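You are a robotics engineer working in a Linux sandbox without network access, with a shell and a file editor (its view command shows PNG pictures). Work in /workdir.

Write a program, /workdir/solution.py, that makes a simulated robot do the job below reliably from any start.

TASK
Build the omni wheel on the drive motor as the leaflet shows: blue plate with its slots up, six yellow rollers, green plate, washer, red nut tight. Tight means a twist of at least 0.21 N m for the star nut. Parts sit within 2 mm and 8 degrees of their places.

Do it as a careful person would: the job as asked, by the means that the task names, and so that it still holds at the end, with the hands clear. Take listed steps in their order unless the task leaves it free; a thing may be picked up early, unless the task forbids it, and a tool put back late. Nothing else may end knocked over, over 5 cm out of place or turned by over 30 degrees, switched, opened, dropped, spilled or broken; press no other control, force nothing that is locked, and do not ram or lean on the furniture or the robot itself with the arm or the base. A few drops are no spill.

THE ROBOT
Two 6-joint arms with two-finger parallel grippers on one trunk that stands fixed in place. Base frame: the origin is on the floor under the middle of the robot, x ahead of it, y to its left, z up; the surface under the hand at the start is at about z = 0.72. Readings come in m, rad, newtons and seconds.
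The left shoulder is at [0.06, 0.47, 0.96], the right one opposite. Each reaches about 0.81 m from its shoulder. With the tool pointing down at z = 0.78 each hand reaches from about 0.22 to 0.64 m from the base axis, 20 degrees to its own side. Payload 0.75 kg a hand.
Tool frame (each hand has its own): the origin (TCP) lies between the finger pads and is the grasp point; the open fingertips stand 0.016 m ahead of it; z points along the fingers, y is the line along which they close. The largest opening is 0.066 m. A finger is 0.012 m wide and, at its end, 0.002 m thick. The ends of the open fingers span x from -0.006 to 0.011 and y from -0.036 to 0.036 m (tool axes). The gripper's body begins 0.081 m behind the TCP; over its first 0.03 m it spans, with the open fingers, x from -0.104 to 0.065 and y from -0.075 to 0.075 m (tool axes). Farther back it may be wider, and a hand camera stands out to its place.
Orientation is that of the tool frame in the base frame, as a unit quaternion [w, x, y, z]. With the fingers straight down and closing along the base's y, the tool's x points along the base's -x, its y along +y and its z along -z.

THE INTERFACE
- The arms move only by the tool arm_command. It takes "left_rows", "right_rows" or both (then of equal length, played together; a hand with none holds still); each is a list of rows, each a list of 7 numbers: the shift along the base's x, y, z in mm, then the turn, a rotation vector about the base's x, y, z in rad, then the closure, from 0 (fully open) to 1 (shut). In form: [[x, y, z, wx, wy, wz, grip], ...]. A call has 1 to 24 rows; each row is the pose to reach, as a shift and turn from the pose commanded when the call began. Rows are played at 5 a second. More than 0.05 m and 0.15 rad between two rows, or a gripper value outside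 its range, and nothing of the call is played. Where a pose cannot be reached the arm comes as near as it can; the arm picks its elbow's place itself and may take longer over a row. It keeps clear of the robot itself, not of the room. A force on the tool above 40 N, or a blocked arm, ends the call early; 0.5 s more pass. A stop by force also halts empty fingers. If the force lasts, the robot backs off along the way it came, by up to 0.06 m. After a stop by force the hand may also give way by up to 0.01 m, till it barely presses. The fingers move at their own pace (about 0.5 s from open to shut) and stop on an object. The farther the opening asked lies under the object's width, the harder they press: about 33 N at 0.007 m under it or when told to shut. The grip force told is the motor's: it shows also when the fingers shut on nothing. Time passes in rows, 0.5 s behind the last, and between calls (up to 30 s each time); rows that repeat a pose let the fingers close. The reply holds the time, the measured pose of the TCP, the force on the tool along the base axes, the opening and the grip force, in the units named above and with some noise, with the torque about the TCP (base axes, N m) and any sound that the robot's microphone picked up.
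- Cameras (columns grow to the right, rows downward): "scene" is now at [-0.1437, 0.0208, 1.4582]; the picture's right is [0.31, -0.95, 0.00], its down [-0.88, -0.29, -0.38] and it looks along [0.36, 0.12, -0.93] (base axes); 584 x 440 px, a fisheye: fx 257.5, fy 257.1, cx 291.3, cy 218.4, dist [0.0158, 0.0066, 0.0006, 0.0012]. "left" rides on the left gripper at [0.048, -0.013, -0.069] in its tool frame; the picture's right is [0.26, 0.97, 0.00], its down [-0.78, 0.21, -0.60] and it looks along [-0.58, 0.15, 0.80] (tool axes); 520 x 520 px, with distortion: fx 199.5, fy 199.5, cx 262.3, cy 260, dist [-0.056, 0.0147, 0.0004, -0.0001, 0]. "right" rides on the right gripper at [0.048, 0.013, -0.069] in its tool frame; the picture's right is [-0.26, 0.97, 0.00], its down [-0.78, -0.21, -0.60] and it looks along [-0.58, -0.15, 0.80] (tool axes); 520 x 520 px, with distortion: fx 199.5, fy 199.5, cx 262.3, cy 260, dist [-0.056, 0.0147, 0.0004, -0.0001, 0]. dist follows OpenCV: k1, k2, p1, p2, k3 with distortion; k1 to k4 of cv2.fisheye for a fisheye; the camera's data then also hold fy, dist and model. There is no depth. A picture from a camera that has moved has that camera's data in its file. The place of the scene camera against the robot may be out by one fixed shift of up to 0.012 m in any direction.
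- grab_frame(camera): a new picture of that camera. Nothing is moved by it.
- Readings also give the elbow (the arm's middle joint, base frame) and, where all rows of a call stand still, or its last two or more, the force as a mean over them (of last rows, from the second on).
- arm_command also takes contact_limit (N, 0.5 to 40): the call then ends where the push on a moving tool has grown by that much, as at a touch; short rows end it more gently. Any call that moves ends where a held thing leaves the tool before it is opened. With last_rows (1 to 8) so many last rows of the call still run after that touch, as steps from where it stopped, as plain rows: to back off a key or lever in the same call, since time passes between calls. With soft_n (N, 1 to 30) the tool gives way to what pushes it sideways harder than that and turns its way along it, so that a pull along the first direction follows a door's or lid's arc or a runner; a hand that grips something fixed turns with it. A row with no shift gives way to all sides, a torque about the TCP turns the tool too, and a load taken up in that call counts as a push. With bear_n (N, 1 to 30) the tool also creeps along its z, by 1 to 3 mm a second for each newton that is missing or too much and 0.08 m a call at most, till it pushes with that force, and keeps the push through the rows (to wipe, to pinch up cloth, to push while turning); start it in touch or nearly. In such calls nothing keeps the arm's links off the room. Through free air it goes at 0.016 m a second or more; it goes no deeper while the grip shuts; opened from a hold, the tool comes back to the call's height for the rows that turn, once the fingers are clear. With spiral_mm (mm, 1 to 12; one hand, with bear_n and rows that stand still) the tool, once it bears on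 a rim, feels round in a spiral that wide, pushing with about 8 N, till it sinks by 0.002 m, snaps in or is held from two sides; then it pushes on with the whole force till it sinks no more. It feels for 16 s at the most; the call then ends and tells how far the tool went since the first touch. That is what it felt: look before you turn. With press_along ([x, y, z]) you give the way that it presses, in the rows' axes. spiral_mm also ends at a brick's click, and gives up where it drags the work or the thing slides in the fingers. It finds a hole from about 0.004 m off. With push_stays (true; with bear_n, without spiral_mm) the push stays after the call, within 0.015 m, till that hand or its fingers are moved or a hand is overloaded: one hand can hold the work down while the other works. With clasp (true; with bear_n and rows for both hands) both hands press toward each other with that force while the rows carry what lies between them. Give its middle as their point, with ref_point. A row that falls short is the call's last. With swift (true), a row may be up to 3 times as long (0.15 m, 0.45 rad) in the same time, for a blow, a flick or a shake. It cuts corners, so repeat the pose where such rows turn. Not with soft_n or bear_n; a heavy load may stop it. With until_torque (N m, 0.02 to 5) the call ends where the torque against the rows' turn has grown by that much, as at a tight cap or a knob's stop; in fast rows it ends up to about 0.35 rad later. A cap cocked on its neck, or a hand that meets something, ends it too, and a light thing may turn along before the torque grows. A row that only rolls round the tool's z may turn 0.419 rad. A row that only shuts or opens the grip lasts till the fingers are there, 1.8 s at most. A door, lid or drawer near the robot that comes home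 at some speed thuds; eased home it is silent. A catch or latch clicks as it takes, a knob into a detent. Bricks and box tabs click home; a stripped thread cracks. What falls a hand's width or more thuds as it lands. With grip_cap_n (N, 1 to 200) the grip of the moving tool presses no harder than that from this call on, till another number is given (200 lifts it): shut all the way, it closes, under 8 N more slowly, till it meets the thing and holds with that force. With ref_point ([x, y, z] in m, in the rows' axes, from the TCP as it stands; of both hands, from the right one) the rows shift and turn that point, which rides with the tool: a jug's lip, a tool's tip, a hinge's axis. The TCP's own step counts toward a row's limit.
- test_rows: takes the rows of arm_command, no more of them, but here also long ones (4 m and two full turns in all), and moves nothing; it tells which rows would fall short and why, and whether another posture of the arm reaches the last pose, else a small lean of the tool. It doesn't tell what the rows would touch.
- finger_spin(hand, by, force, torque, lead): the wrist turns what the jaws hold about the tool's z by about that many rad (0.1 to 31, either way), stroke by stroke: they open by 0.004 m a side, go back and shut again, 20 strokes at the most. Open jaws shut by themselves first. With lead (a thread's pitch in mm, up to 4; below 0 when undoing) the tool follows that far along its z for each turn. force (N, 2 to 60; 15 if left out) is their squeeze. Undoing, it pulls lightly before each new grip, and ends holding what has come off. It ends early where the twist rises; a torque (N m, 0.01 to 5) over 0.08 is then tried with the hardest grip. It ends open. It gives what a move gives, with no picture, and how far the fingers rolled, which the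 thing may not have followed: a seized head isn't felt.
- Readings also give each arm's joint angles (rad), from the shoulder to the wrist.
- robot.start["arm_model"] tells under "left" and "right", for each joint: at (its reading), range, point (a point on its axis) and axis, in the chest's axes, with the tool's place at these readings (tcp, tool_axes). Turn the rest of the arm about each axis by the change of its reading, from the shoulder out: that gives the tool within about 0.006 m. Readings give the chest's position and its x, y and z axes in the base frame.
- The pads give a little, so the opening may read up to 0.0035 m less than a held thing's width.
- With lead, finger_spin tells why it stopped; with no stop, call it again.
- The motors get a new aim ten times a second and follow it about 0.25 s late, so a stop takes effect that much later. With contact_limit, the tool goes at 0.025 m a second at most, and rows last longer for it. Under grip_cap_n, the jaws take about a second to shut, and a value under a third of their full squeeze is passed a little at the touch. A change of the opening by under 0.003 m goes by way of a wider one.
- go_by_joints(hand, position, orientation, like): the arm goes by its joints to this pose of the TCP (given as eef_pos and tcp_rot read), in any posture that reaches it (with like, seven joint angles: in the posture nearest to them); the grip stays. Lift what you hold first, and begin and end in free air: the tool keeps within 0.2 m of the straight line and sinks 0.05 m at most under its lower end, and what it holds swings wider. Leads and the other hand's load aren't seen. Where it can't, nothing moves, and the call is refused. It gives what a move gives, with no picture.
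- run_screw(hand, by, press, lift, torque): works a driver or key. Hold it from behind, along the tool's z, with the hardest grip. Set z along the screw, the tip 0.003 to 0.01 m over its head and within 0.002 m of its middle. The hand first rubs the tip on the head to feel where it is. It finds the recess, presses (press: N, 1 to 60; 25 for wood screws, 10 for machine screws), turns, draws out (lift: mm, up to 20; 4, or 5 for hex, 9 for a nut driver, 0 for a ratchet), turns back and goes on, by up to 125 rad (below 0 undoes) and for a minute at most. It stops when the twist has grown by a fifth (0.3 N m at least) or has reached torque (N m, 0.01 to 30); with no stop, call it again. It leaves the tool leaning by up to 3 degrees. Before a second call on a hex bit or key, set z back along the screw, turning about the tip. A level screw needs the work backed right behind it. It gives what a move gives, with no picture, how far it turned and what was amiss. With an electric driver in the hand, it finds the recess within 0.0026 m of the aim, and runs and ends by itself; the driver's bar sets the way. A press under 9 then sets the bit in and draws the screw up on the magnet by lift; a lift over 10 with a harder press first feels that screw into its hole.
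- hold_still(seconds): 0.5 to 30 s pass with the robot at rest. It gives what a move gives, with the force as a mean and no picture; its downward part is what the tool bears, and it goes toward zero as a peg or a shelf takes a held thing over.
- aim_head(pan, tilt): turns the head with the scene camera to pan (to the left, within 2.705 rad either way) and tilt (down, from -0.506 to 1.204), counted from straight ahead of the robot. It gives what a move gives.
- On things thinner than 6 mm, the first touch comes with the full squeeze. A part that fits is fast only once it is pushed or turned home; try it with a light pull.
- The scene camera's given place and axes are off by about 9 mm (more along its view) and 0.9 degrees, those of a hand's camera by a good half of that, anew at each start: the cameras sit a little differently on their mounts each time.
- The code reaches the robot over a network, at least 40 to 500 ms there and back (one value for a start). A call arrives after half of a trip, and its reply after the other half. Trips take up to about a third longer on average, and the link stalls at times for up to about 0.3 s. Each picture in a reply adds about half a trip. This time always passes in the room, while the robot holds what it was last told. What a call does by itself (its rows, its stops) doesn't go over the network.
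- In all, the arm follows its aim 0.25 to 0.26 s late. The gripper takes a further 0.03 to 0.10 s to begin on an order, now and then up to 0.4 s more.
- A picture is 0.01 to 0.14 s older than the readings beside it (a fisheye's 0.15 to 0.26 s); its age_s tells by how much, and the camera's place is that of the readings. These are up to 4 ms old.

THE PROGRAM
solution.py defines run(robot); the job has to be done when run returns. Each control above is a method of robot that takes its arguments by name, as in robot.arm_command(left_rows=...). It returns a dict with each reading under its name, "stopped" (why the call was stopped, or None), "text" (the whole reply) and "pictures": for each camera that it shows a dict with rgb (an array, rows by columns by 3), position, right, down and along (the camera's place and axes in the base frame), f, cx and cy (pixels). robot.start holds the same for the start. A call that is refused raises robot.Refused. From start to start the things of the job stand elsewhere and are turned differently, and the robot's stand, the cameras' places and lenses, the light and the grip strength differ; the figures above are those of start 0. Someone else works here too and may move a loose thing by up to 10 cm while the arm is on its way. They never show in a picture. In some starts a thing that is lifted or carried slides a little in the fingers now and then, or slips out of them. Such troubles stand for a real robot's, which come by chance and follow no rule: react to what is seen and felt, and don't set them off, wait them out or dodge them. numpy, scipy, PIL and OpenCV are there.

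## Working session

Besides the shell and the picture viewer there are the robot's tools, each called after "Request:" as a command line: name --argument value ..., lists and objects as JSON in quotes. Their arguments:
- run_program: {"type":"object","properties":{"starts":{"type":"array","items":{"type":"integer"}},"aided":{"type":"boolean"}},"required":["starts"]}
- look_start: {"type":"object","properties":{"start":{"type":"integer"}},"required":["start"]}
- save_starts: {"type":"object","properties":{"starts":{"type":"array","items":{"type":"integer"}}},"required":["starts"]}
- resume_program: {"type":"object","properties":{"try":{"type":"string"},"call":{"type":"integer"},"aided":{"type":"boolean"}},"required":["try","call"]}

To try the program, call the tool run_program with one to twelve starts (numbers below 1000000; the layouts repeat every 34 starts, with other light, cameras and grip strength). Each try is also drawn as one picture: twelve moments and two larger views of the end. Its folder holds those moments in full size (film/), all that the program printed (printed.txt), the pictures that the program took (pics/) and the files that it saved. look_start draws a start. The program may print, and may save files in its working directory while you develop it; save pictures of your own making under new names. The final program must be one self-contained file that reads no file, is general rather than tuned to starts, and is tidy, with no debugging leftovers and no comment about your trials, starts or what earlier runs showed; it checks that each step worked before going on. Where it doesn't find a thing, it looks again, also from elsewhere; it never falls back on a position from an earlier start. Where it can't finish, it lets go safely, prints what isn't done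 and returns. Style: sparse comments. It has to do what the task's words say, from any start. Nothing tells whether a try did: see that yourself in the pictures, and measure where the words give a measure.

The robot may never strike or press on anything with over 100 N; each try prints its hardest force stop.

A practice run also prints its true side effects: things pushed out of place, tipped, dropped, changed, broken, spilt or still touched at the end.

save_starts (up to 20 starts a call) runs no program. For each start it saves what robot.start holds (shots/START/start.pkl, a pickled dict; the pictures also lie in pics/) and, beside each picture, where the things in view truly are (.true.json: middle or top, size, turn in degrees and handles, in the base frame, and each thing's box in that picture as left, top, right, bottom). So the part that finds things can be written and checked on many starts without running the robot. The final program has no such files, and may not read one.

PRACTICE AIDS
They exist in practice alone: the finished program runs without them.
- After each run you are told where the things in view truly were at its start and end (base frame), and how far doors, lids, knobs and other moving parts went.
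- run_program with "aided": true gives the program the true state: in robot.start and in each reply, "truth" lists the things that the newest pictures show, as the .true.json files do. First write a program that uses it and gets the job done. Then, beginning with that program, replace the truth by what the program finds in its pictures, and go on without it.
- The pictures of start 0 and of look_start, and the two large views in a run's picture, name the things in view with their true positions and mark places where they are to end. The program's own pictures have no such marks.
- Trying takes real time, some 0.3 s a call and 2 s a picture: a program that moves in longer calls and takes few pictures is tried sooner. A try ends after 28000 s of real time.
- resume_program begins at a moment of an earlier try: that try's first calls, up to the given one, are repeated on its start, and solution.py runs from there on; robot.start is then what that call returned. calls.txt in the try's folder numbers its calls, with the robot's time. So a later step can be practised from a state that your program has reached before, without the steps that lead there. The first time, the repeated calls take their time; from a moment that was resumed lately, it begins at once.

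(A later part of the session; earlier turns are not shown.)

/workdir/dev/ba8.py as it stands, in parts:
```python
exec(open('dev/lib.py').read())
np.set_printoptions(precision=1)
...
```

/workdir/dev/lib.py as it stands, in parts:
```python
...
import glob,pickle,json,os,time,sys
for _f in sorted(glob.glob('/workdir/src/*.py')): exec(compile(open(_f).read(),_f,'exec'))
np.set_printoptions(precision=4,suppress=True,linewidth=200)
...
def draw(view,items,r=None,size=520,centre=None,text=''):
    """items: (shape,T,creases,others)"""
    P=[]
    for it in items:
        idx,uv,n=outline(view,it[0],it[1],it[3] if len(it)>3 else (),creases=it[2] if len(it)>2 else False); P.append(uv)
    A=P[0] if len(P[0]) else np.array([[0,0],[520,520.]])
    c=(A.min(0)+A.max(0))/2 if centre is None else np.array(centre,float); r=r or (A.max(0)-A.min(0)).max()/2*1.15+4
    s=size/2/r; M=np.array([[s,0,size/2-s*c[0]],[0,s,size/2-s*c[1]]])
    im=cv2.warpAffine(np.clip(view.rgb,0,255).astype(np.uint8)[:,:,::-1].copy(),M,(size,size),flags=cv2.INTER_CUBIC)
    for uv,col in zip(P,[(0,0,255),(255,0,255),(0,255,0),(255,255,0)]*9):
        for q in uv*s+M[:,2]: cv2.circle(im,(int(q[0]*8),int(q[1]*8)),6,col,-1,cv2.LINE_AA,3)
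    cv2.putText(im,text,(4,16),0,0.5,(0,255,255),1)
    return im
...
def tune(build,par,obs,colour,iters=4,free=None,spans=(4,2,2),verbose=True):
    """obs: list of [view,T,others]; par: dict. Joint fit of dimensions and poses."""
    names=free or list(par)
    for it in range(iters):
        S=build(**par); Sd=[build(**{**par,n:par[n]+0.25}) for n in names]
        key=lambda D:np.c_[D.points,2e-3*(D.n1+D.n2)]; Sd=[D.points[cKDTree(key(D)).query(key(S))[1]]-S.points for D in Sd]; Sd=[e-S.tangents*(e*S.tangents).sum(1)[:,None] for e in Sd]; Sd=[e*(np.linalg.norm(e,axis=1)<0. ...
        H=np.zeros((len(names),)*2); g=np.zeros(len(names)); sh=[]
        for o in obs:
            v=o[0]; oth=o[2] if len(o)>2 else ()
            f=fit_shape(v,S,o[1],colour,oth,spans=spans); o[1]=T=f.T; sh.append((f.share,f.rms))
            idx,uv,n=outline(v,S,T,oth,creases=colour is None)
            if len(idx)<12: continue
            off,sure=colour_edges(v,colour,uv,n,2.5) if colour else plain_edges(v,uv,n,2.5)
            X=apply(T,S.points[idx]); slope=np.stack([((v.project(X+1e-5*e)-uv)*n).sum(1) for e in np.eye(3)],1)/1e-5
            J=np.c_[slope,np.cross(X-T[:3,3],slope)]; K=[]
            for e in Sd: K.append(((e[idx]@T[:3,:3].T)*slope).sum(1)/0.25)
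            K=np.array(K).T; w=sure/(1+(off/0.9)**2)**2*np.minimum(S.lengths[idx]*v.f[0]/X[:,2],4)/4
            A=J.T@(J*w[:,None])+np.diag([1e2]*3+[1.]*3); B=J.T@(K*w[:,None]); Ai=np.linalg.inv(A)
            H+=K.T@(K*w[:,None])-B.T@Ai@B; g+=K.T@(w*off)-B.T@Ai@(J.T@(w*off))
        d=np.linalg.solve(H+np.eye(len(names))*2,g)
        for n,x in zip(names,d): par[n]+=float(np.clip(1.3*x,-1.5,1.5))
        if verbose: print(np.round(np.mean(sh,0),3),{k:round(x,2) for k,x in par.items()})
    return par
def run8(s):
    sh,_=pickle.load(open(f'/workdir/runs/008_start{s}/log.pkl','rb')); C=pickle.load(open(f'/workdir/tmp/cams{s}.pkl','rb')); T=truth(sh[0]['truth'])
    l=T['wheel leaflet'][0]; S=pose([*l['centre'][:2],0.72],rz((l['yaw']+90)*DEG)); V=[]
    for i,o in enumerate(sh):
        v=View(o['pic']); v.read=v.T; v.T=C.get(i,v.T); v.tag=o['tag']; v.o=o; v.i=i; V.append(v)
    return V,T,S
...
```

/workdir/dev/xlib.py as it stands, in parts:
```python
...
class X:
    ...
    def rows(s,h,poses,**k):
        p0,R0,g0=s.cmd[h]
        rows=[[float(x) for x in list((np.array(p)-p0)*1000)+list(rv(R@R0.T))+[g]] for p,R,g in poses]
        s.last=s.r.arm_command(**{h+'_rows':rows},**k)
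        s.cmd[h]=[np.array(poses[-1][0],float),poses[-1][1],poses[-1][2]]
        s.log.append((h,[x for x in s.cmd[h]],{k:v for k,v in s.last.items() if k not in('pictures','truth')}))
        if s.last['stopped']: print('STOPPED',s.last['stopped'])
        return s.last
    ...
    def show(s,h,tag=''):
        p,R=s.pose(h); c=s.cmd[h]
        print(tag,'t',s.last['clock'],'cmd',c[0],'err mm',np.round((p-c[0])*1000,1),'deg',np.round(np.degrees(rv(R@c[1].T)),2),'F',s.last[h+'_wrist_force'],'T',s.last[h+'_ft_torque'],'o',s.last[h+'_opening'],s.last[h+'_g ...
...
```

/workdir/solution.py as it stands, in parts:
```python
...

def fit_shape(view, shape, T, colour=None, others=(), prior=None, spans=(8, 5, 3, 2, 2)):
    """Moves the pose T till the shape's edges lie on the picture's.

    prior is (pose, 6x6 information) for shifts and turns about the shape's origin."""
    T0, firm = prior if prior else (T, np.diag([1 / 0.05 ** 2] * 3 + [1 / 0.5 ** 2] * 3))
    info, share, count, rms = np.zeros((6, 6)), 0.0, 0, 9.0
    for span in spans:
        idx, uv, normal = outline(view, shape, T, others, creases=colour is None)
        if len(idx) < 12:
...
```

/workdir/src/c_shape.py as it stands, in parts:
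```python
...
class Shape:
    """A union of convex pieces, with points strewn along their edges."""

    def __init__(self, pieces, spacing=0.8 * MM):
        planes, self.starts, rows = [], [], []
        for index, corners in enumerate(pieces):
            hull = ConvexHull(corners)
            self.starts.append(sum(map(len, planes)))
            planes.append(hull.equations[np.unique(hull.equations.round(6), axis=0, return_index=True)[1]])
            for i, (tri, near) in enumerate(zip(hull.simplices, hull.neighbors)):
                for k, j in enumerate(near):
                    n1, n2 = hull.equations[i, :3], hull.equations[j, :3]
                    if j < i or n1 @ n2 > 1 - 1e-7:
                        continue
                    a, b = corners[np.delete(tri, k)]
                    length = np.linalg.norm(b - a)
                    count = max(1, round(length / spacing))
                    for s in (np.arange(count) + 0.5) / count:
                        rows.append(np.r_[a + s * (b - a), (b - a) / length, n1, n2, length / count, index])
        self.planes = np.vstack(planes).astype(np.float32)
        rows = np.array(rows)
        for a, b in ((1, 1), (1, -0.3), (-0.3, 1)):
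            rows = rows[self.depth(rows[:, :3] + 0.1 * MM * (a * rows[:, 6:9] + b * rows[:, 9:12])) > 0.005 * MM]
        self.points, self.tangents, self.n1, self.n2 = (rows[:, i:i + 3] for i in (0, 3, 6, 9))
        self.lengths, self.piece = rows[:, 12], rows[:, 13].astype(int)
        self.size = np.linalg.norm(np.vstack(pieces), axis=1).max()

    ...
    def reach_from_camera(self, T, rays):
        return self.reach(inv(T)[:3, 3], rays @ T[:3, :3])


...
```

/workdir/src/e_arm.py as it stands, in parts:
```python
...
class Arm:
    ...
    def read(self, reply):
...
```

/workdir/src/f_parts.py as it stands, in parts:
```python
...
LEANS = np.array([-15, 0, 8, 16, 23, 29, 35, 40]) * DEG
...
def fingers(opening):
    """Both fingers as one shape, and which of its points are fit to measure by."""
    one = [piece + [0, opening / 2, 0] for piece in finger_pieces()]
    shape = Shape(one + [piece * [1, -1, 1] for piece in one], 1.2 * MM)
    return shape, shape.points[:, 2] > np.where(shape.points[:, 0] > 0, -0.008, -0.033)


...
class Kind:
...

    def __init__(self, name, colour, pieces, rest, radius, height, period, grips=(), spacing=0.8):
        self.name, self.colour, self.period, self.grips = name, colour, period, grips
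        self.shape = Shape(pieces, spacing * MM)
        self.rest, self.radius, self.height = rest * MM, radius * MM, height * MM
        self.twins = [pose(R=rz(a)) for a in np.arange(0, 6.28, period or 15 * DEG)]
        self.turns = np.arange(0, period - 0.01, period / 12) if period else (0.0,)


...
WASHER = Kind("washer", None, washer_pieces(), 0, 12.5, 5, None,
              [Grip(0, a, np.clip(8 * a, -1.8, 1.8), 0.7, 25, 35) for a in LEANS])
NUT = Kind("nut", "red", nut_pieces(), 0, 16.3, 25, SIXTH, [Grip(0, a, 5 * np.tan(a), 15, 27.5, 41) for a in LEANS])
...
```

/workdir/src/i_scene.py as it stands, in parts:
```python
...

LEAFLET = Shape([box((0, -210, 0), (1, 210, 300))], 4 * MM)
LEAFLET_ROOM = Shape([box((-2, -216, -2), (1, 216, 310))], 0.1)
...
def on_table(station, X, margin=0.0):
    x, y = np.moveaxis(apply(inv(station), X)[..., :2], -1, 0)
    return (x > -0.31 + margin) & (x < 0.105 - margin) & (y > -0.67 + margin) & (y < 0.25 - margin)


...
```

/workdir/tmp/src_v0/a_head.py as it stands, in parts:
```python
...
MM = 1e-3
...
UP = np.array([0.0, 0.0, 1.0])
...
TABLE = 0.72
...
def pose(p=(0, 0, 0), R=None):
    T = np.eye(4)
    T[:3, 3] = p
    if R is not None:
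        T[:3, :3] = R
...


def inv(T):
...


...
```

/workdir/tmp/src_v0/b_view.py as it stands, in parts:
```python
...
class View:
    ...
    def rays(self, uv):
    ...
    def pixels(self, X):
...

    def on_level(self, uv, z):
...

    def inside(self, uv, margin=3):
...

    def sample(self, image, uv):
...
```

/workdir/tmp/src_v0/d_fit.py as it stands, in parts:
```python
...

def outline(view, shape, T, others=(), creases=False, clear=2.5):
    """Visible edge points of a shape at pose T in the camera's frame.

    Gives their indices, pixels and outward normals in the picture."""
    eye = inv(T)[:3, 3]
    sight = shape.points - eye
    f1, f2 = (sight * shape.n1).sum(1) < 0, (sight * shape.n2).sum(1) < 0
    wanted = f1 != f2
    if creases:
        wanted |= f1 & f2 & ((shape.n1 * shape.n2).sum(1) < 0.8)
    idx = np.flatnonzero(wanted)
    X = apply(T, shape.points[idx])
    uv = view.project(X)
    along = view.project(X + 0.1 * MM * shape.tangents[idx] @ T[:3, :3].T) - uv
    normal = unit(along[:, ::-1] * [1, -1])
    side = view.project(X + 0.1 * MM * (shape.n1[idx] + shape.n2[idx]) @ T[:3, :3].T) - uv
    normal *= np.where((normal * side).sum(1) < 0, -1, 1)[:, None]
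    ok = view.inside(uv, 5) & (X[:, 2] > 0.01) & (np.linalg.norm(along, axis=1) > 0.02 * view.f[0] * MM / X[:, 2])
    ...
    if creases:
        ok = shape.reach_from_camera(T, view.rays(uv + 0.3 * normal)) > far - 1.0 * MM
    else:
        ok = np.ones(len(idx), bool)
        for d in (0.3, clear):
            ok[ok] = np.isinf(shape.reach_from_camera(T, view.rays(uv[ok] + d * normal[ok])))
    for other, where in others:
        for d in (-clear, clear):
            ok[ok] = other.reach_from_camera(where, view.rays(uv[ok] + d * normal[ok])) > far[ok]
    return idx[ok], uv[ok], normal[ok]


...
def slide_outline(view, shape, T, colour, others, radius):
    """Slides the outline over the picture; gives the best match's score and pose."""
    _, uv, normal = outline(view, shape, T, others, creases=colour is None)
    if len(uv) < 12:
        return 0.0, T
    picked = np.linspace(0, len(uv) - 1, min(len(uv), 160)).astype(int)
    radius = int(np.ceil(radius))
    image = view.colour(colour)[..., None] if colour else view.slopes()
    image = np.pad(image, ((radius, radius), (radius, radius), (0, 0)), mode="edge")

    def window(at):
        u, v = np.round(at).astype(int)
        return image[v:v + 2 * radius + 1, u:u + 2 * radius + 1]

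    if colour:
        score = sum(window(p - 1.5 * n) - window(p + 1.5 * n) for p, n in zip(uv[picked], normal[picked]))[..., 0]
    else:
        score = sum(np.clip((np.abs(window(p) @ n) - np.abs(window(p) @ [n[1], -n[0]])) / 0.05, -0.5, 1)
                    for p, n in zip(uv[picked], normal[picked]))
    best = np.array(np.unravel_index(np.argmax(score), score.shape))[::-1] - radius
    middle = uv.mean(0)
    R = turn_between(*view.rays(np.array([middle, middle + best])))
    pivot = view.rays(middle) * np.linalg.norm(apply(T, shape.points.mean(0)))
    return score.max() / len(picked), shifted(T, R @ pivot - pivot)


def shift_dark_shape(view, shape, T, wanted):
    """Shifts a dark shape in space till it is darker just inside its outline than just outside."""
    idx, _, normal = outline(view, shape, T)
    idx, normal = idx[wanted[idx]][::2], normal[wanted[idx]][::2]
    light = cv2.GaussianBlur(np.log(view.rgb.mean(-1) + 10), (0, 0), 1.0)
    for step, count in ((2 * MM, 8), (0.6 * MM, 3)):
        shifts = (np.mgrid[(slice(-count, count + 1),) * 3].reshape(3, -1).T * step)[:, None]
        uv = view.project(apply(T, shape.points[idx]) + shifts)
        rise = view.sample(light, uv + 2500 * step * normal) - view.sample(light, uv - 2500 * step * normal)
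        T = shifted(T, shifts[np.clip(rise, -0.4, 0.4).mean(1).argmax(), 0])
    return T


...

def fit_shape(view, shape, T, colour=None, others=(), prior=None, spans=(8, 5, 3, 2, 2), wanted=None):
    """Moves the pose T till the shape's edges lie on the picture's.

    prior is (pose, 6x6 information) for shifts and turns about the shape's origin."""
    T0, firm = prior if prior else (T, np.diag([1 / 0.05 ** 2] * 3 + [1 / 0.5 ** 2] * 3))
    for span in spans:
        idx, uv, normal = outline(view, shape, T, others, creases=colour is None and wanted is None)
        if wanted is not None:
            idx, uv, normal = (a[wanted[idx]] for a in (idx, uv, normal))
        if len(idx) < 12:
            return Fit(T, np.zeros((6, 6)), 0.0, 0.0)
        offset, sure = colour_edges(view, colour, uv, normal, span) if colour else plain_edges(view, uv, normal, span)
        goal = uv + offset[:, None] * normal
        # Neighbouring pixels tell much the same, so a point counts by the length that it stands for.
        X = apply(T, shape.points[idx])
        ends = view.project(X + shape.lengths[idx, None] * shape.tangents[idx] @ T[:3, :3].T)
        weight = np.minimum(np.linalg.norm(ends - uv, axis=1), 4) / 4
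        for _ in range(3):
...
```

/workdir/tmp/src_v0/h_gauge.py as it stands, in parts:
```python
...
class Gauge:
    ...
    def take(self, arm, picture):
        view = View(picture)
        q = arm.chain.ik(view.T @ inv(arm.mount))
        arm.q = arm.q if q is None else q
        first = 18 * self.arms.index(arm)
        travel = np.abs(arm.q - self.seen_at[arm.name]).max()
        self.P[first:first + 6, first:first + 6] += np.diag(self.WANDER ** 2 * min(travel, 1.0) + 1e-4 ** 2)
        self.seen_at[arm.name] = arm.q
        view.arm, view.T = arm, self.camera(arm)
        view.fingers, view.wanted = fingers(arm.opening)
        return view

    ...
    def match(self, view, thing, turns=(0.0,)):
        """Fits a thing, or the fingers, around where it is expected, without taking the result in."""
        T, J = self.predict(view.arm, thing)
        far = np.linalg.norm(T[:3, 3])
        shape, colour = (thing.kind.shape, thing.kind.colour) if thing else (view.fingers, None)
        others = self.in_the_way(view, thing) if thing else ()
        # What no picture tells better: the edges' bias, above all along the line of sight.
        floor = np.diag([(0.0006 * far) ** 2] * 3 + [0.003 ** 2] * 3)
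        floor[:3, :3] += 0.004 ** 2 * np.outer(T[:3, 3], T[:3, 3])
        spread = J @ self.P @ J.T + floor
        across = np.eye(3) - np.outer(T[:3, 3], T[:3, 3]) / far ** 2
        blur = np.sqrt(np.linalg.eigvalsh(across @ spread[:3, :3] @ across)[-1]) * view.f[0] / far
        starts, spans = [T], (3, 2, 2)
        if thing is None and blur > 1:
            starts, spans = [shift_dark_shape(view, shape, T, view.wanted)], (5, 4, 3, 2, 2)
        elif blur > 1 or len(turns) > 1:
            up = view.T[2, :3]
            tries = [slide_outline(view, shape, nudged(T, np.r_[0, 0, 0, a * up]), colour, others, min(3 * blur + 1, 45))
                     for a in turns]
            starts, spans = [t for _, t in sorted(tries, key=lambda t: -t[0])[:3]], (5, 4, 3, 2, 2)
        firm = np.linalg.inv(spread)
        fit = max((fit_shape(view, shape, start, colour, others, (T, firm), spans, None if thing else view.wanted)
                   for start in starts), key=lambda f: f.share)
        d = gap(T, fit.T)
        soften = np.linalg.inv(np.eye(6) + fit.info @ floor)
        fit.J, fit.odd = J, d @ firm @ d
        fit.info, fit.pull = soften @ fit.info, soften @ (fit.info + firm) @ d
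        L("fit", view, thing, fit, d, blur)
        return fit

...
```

View /workdir/tmp/a.png

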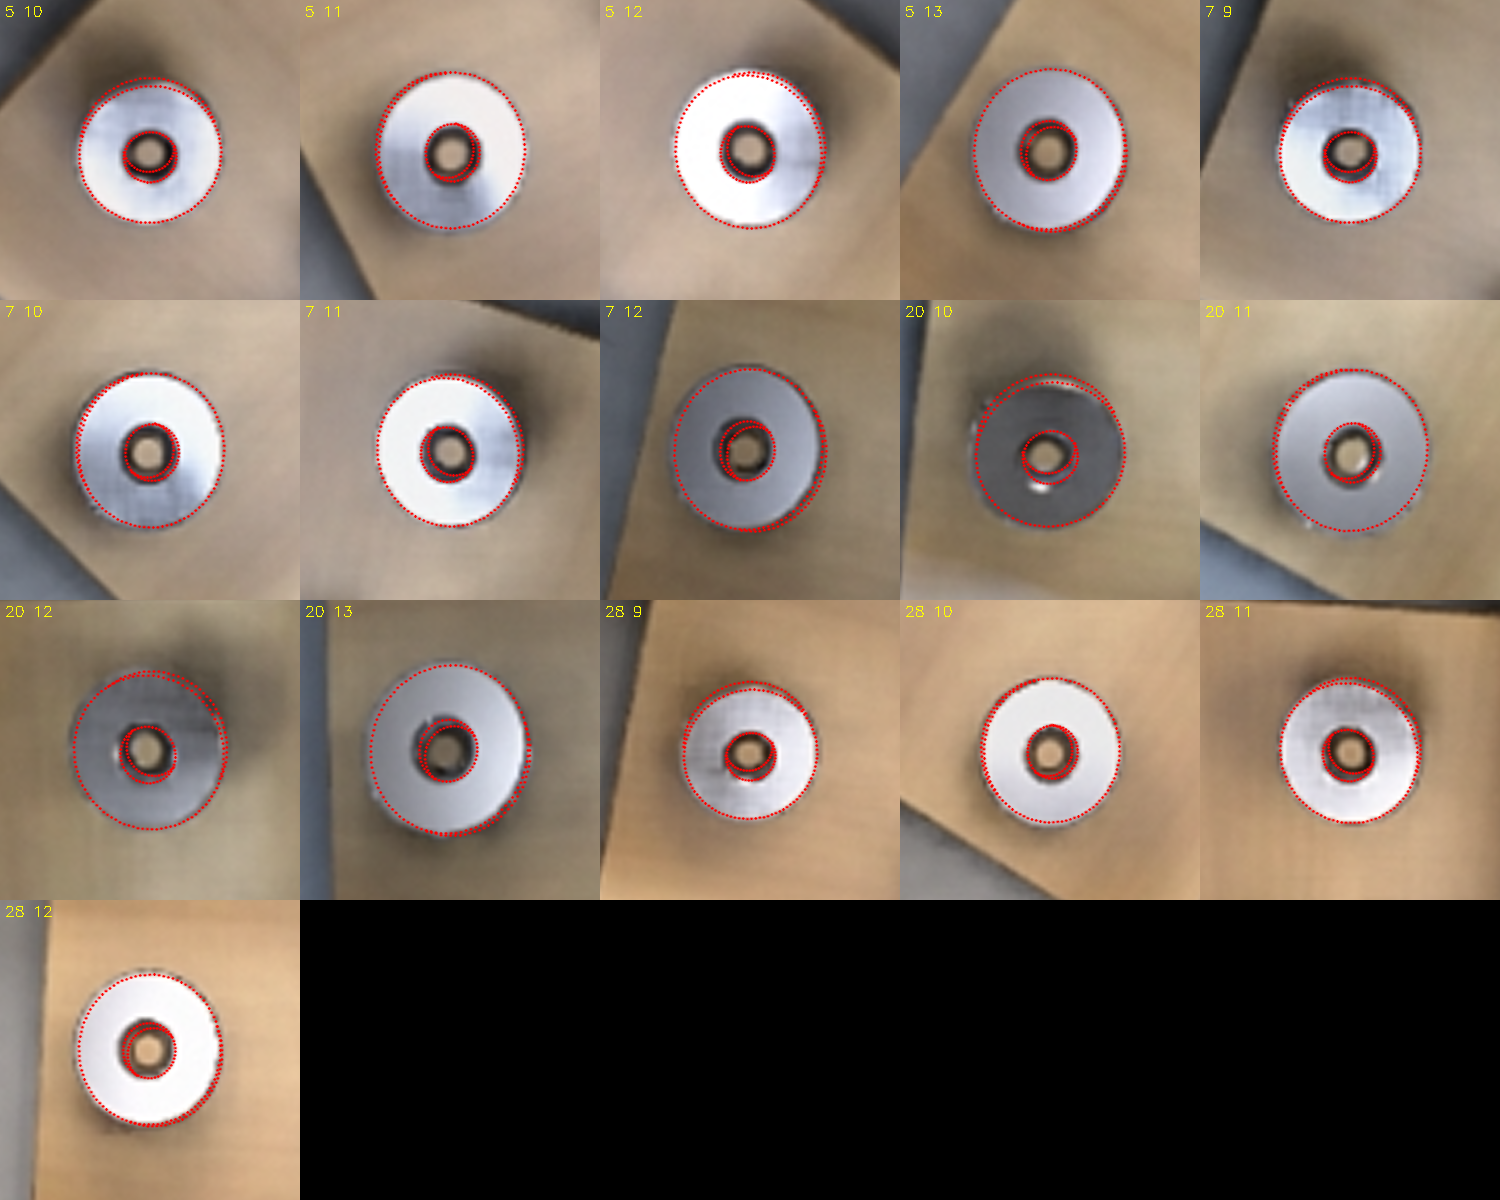

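```bash
cd /workdir; python3 - <<'E'
p='src/c_shape.py'; s=open(p).read()
s=s.replace('''    """A union of convex pieces, with points strewn along their edges."""

    def __init__(self, pieces, spacing=0.8 * MM):
        planes, self.starts, rows = [], [], []''','''    """A union of convex pieces, with points strewn along their edges.

    keep picks the points that are fit to measure by; creases says whether edges within the outline show."""

    def __init__(self, pieces, spacing=0.8 * MM, keep=None, creases=False):
        planes, self.starts, self.creases, rows = [], [], creases, []''')
s=s.replace('''        self.points, self.tangents''','''        rows = rows[keep(*rows[:, :3].T / MM)] if keep else rows
        self.points, self.tangents''')
s=s.replace("self.lengths, self.piece = rows[:, 12], rows[:, 13].astype(int)","self.lengths = rows[:, 12]")
s=s.replace("length / count, index])","length / count])").replace("for index, corners in enumerate(pieces):","for corners in pieces:")
open(p,'w').write(s)

p='src/d_fit.py'; s=open(p).read()
s=s.replace("def outline(view, shape, T, others=(), creases=False, clear=2.5):","def outline(view, shape, T, others=(), clear=2.5):")
s=s.replace('''    Gives their indices, pixels and outward normals in the picture."""''','''    Gives their indices, pixels and outward normals in the picture. The others are shapes with
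    their poses, which hide it where they are in front, or anywhere if they look the same."""''')
s=s.replace("    if creases:\n","    if shape.creases:\n")
s=s.replace("""            ok[ok] = other.reach_from_camera(where, view.rays(uv[ok] + d * normal[ok])) > far[ok]""",
"""            ok[ok] = other.reach_from_camera(where, view.rays(uv[ok] + d * normal[ok])) > far[ok] + (other is shape)""")
s=s.replace("outline(view, shape, T, others, creases=colour is None)","outline(view, shape, T, others)")
s=s.replace("def shift_dark_shape(view, shape, T, wanted):","def shift_dark_shape(view, shape, T):")
s=s.replace("    idx, normal = idx[wanted[idx]][::2], normal[wanted[idx]][::2]","    idx, normal = idx[::2], normal[::2]")
s=s.replace(", spans=(8, 5, 3, 2, 2), wanted=None):",", spans=(8, 5, 3, 2, 2)):")
s=s.replace("""others, creases=colour is None and wanted is None)
        if wanted is not None:
            idx, uv, normal = (a[wanted[idx]] for a in (idx, uv, normal))
""","others)\n")
open(p,'w').write(s)

p='src/f_parts.py'; s=open(p).read()
s=s.replace('''    """Both fingers as one shape, and which of its points are fit to measure by."""
''','')
s=s.replace('''    shape = Shape(one + [piece * [1, -1, 1] for piece in one], 1.2 * MM)
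    return shape, shape.points[:, 2] > np.where(shape.points[:, 0] > 0, -0.008, -0.033)
''','''    return Shape(one + [piece * [1, -1, 1] for piece in one], 1.2 * MM, lambda x, y, z: z > np.where(x > 0, -8, -33))
''')
s=s.replace("grips=(), spacing=0.8):","grips=(), spacing=0.8, keep=None):")
s=s.replace("Shape(pieces, spacing * MM)","Shape(pieces, spacing * MM, keep, colour is None)")
s=s.replace("0.7, 25, 35) for a in LEANS])","0.7, 25, 35) for a in LEANS], keep=lambda x, y, z: z > 4.9)")
open(p,'w').write(s)

p='src/h_gauge.py'; s=open(p).read()
s=s.replace("view.fingers, view.wanted = fingers(arm.opening)","view.fingers = fingers(arm.opening)")
s=s.replace("shift_dark_shape(view, shape, T, view.wanted)","shift_dark_shape(view, shape, T)")
s=s.replace("(T, firm), spans, None if thing else view.wanted)\n                   for start in starts), key=lambda f: f.share)","(T, firm), spans) for start in starts),\n                  key=lambda f: f.share)")
open(p,'w').write(s)

p='src/i_scene.py'; s=open(p).read()
s=s.replace("(1, 210, 300))], 4 * MM)","(1, 210, 300))], 4 * MM, creases=True)")
s+='''

def washer_sightings(view, station):
    """Places on the table where the picture shows a ring of the washer's size, the clearest first."""
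    step, found = 0.8 * MM, []
    g = np.arange(-0.16, 0.16, step)
    x, y = np.meshgrid(g[200 - 22:200 + 23], g[200 - 22:200 + 23])
    r = np.hypot(x, y)
    rings = [np.exp(-0.5 * ((r - radius) / (0.6 * MM)) ** 2) for radius in (WASHER.radius, 4.6 * MM)]
    rings = [(w / w.sum() * np.exp(-2j * np.arctan2(y, x))).astype(np.complex64) for w in rings]
    for level in TABLE + np.array([5, 15, 24]) * MM:
        X = view.on_level(view.size * [0.5, 0.38], level) + np.dstack([*np.meshgrid(g, g), np.zeros((len(g),) * 2)])
        uv = view.pixels(X)
        image = cv2.GaussianBlur(np.log(view.sample(view.rgb, uv) + 30), (0, 0), 0.9)
        dy, dx = np.gradient(image, axis=(0, 1))
        # Edge directions doubled, so that dark on light counts as light on dark does.
        edges = ((dx + 1j * dy) ** 2).sum(-1)
        edges = (edges / (np.abs(edges) + 0.04 ** 2)).astype(np.complex64)
        outer, inner = (cv2.filter2D(edges.real, -1, w.real) - cv2.filter2D(edges.imag, -1, w.imag) for w in rings)
        score = np.minimum(outer, inner) * view.inside(uv, 10) * on_table(station, X)
        peaks = np.argwhere((score == ndimage.maximum_filter(score, 25)) & (score > 0.2))
        found += [(score[i, j] + outer[i, j], X[i, j] - WASHER.height / 2 * UP) for i, j in peaks]
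    L("rings", [(round(float(s), 2), p.round(3)) for s, p in sorted(found, key=lambda f: -f[0])[:6]])
    return [p for _, p in sorted(found, key=lambda f: -f[0])[:4]]


'''
open(p,'w').write(s)

p='dev/lib.py'; s=open(p).read()
s=s.replace("outline(view,it[0],it[1],it[3] if len(it)>3 else (),creases=it[2] if len(it)>2 else False)","outline(view,it[0],it[1],it[2] if len(it)>2 else ())")
s=s.replace("outline(v,S,T,oth,creases=colour is None)","outline(v,S,T,oth)").replace("sh.append((f.share,f.rms))","sh.append((f.share,f.count))")
s=s.replace("for _f in sorted","def L(*a): pass\nfor _f in sorted",1)
open(p,'w').write(s)
E
cat > tmp/t.py <<'E'
exec(open('dev/lib.py').read())
def L(*a):
    if a[0]=='rings': print('   ',[(s,np.round((p-w)*1e3).astype(int).tolist()) for s,p in a[1][:5]])
for s in (5,7,20,28):
    V,T,S=run8(s); w=np.array(T['thick washer'][0]['centre']); out=[]
    for v in V:
        if v.tag in('thick washer','slotted plate'):
            t=time.time(); print(s,v.i,v.tag[:3],v.pixels(w).round(),end=''); washer_sightings(v,S)
        if v.tag=='thick washer':
            T0=inv(v.T)@pose(w-[0,0,0.0025]); f=fit_shape(v,WASHER.shape,T0,None,(),(T0,np.diag([1/.01**2]*3+[1/.01**2]*3)),(3,2,2)); out.append((np.linalg.norm(f.T[:3,3])/np.linalg.norm(T0[:3,3]),f.share))
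    print(np.round(out,3).tolist(),time.time()-t)
E
python3 tmp/t.py
```

```text
5 7 slo [174.  95.]    [(1.29, [-1, 0, 1]), (1.09, [1, -4, -9]), (0.81, [128, 190, 1]), (0.8, [0, -8, -19]), (0.75, [177, 187, 1])]
5 8 slo [160. 105.]    [(1.63, [0, 0, 1]), (1.18, [5, -2, -9]), (1.06, [75, 124, -19]), (0.84, [64, 114, -9]), (0.8, [-43, 211, -9])]
5 9 slo [155. 225.]    [(1.41, [0, 0, 1]), (1.26, [0, -5, -9]), (0.98, [21, 203, -9]), (0.96, [21, 211, -19]), (0.88, [191, 42, 1])]
5 10 thi [272. 206.]    [(1.84, [0, 0, 1]), (1.72, [2, 1, -9]), (1.12, [6, 3, -19]), (0.87, [68, 123, -19]), (0.77, [4, 50, -19])]
5 11 thi [265. 184.]    [(1.69, [0, 0, 1]), (1.61, [2, 0, -9]), (0.96, [3, 1, -19]), (0.65, [-5, 82, 1]), (0.6, [-4, 87, -9])]
5 12 thi [262. 193.]    [(1.81, [1, -1, 1]), (1.69, [1, 2, -9]), (1.1, [3, 3, -19]), (0.72, [24, 119, -9]), (0.69, [21, 111, 1])]
5 13 thi [265. 175.]    [(1.78, [0, 0, 1]), (1.7, [-1, -2, -9]), (1.14, [-2, -3, -19]), (0.7, [66, 69, -19]), (0.66, [55, 55, -19])]
5 42 slo [184. 227.]    [(0.71, [13, 34, -19]), (0.68, [40, 110, 1]), (0.67, [61, 203, -9]), (0.67, [55, 200, 1]), (0.67, [46, 105, -9])]
5 43 slo [273. 263.]    [(1.31, [0, 2, 1]), (1.08, [0, -9, -9]), (1.04, [1, -25, -19]), (0.74, [7, 36, -19]), (0.68, [49, 27, -19])]
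[[0.996, 0.992], [0.999, 1.0], [0.995, 1.0], [1.007, 1.0]] 0.27019286155700684
7 7 slo [162. 132.]    [(1.38, [0, 0, 1]), (1.12, [2, -4, -9]), (0.77, [6, -8, -19]), (0.66, [127, 160, 1]), (0.62, [151, 174, -19])]
7 8 slo [176. 256.]    [(0.83, [-31, -63, 1]), (0.6, [-27, 93, 1]), (0.59, [-27, 94, -9]), (0.59, [-30, -73, -9]), (0.57, [105, 206, 1])]
7 9 thi [270. 201.]    [(1.8, [0, 0, 1]), (1.72, [3, 1, -9]), (1.14, [6, 2, -19]), (0.79, [52, 104, -19]), (0.77, [144, -129, 1])]
7 10 thi [263. 187.]    [(1.71, [0, -1, 1]), (1.54, [2, -1, -9]), (1.12, [146, -129, 1]), (1.01, [2, 0, -19]), (0.86, [156, -136, -9])]
7 11 thi [262. 193.]    [(1.8, [0, -1, 1]), (1.77, [1, 2, -9]), (1.14, [3, 5, -19]), (0.69, [28, 137, -19]), (0.68, [14, 67, -19])]
7 12 thi [262. 174.]    [(1.69, [0, -1, 1]), (1.6, [-1, -3, -9]), (1.12, [-2, -4, -19]), (0.61, [134, -151, -9]), (0.6, [60, 161, 1])]
7 42 slo [211. 229.]    [(0.94, [-2, 4, 1]), (0.9, [4, -11, -9]), (0.86, [55, 175, 1]), (0.84, [6, -23, -19]), (0.82, [63, 175, -9])]
7 43 slo [204. 232.]    [(1.15, [0, 1, 1]), (0.89, [42, 34, -19]), (0.88, [3, -11, -9]), (0.82, [8, -28, -19]), (0.78, [52, 174, 1])]
7 44 slo [284. 242.]    [(0.99, [4, -24, -19]), (0.98, [2, -11, -9]), (0.97, [0, -4, 1]), (0.74, [-30, -83, -19]), (0.71, [-27, -67, -9])]
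[[0.999, 1.0], [1.0, 0.957], [0.996, 1.0], [1.01, 0.956]] 0.26557326316833496
20 7 slo [163. 165.]    [(1.01, [-67, 204, -19]), (0.97, [-66, 194, -9]), (0.86, [-66, 185, 1]), (0.85, [-1, 0, 1]), (0.7, [2, 59, -9])]
20 8 slo [136. 179.]    [(1.33, [1, 0, 1]), (1.16, [8, -2, -9]), (0.93, [-68, 186, -9]), (0.88, [15, -4, -19]), (0.83, [-70, 172, 1])]
20 9 slo [197. 275.]    [(0.88, [121, 66, 1]), (0.82, [141, 65, -19]), (0.79, [130, 66, -9]), (0.77, [30, 142, 1]), (0.69, [34, 146, -9])]
20 10 thi [277. 204.]    [(0.98, [0, -2, 1]), (0.96, [3, 0, -9]), (0.87, [-31, 126, -19]), (0.83, [123, 61, 1]), (0.81, [-32, 116, -9])]
20 11 thi [269. 185.]    [(1.5, [0, 0, 1]), (1.36, [2, 0, -9]), (0.98, [3, 1, -19]), (0.68, [-20, 43, -9]), (0.67, [-20, 40, 1])]
20 12 thi [265. 201.]    [(1.08, [1, 0, 1]), (0.98, [122, 60, 1]), (0.9, [2, 2, -9]), (0.88, [130, 66, -9]), (0.85, [140, 73, -19])]
20 13 thi [270. 174.]    [(1.77, [0, 0, 1]), (1.63, [-1, -2, -9]), (1.16, [-3, -2, -19]), (0.96, [124, 64, 1]), (0.89, [131, 64, -9])]
20 46 slo [214. 236.]    [(0.95, [33, 39, -19]), (0.79, [-11, 116, 1]), (0.78, [-6, 111, -9]), (0.69, [25, 49, -9]), (0.69, [32, 147, -19])]
20 47 slo [295. 238.]    [(1.09, [123, 72, 1]), (1.01, [131, 65, -9]), (0.96, [-1, 0, 1]), (0.95, [4, -28, -19]), (0.89, [2, -12, -9])]
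[[0.98, 0.816], [1.0, 0.955], [1.024, 0.9], [0.993, 0.966]] 0.25741028785705566
28 7 slo [163. 150.]    [(1.68, [0, 0, 1]), (1.45, [2, -3, -9]), (0.95, [7, -6, -19]), (0.78, [110, -63, -9]), (0.77, [101, -58, 1])]
28 8 slo [192. 268.]    [(0.95, [14, 223, -19]), (0.81, [10, 214, -9]), (0.7, [120, -71, -19]), (0.67, [104, -55, 1]), (0.67, [111, -62, -9])]
28 9 thi [269. 205.]    [(1.75, [-1, -1, 1]), (1.69, [3, 1, -9]), (1.07, [6, 5, -19]), (0.76, [-27, 105, -9]), (0.74, [-29, 97, 1])]
28 10 thi [261. 190.]    [(1.81, [2, 0, -9]), (1.8, [0, 0, 1]), (1.38, [4, 1, -19]), (0.73, [-37, 79, -9]), (0.71, [-36, 84, -19])]
28 11 thi [263. 200.]    [(1.82, [0, -1, 1]), (1.72, [1, 2, -9]), (1.06, [3, 5, -19]), (0.77, [34, 84, -9]), (0.74, [37, 93, -19])]
28 12 thi [257. 181.]    [(1.83, [0, 0, 1]), (1.81, [-1, -1, -9]), (1.39, [-3, -3, -19]), (0.72, [29, 53, -9]), (0.72, [29, 51, 1])]
[[0.992, 0.989], [1.002, 1.0], [0.998, 1.0], [1.003, 1.0]] 0.27910304069519043
```

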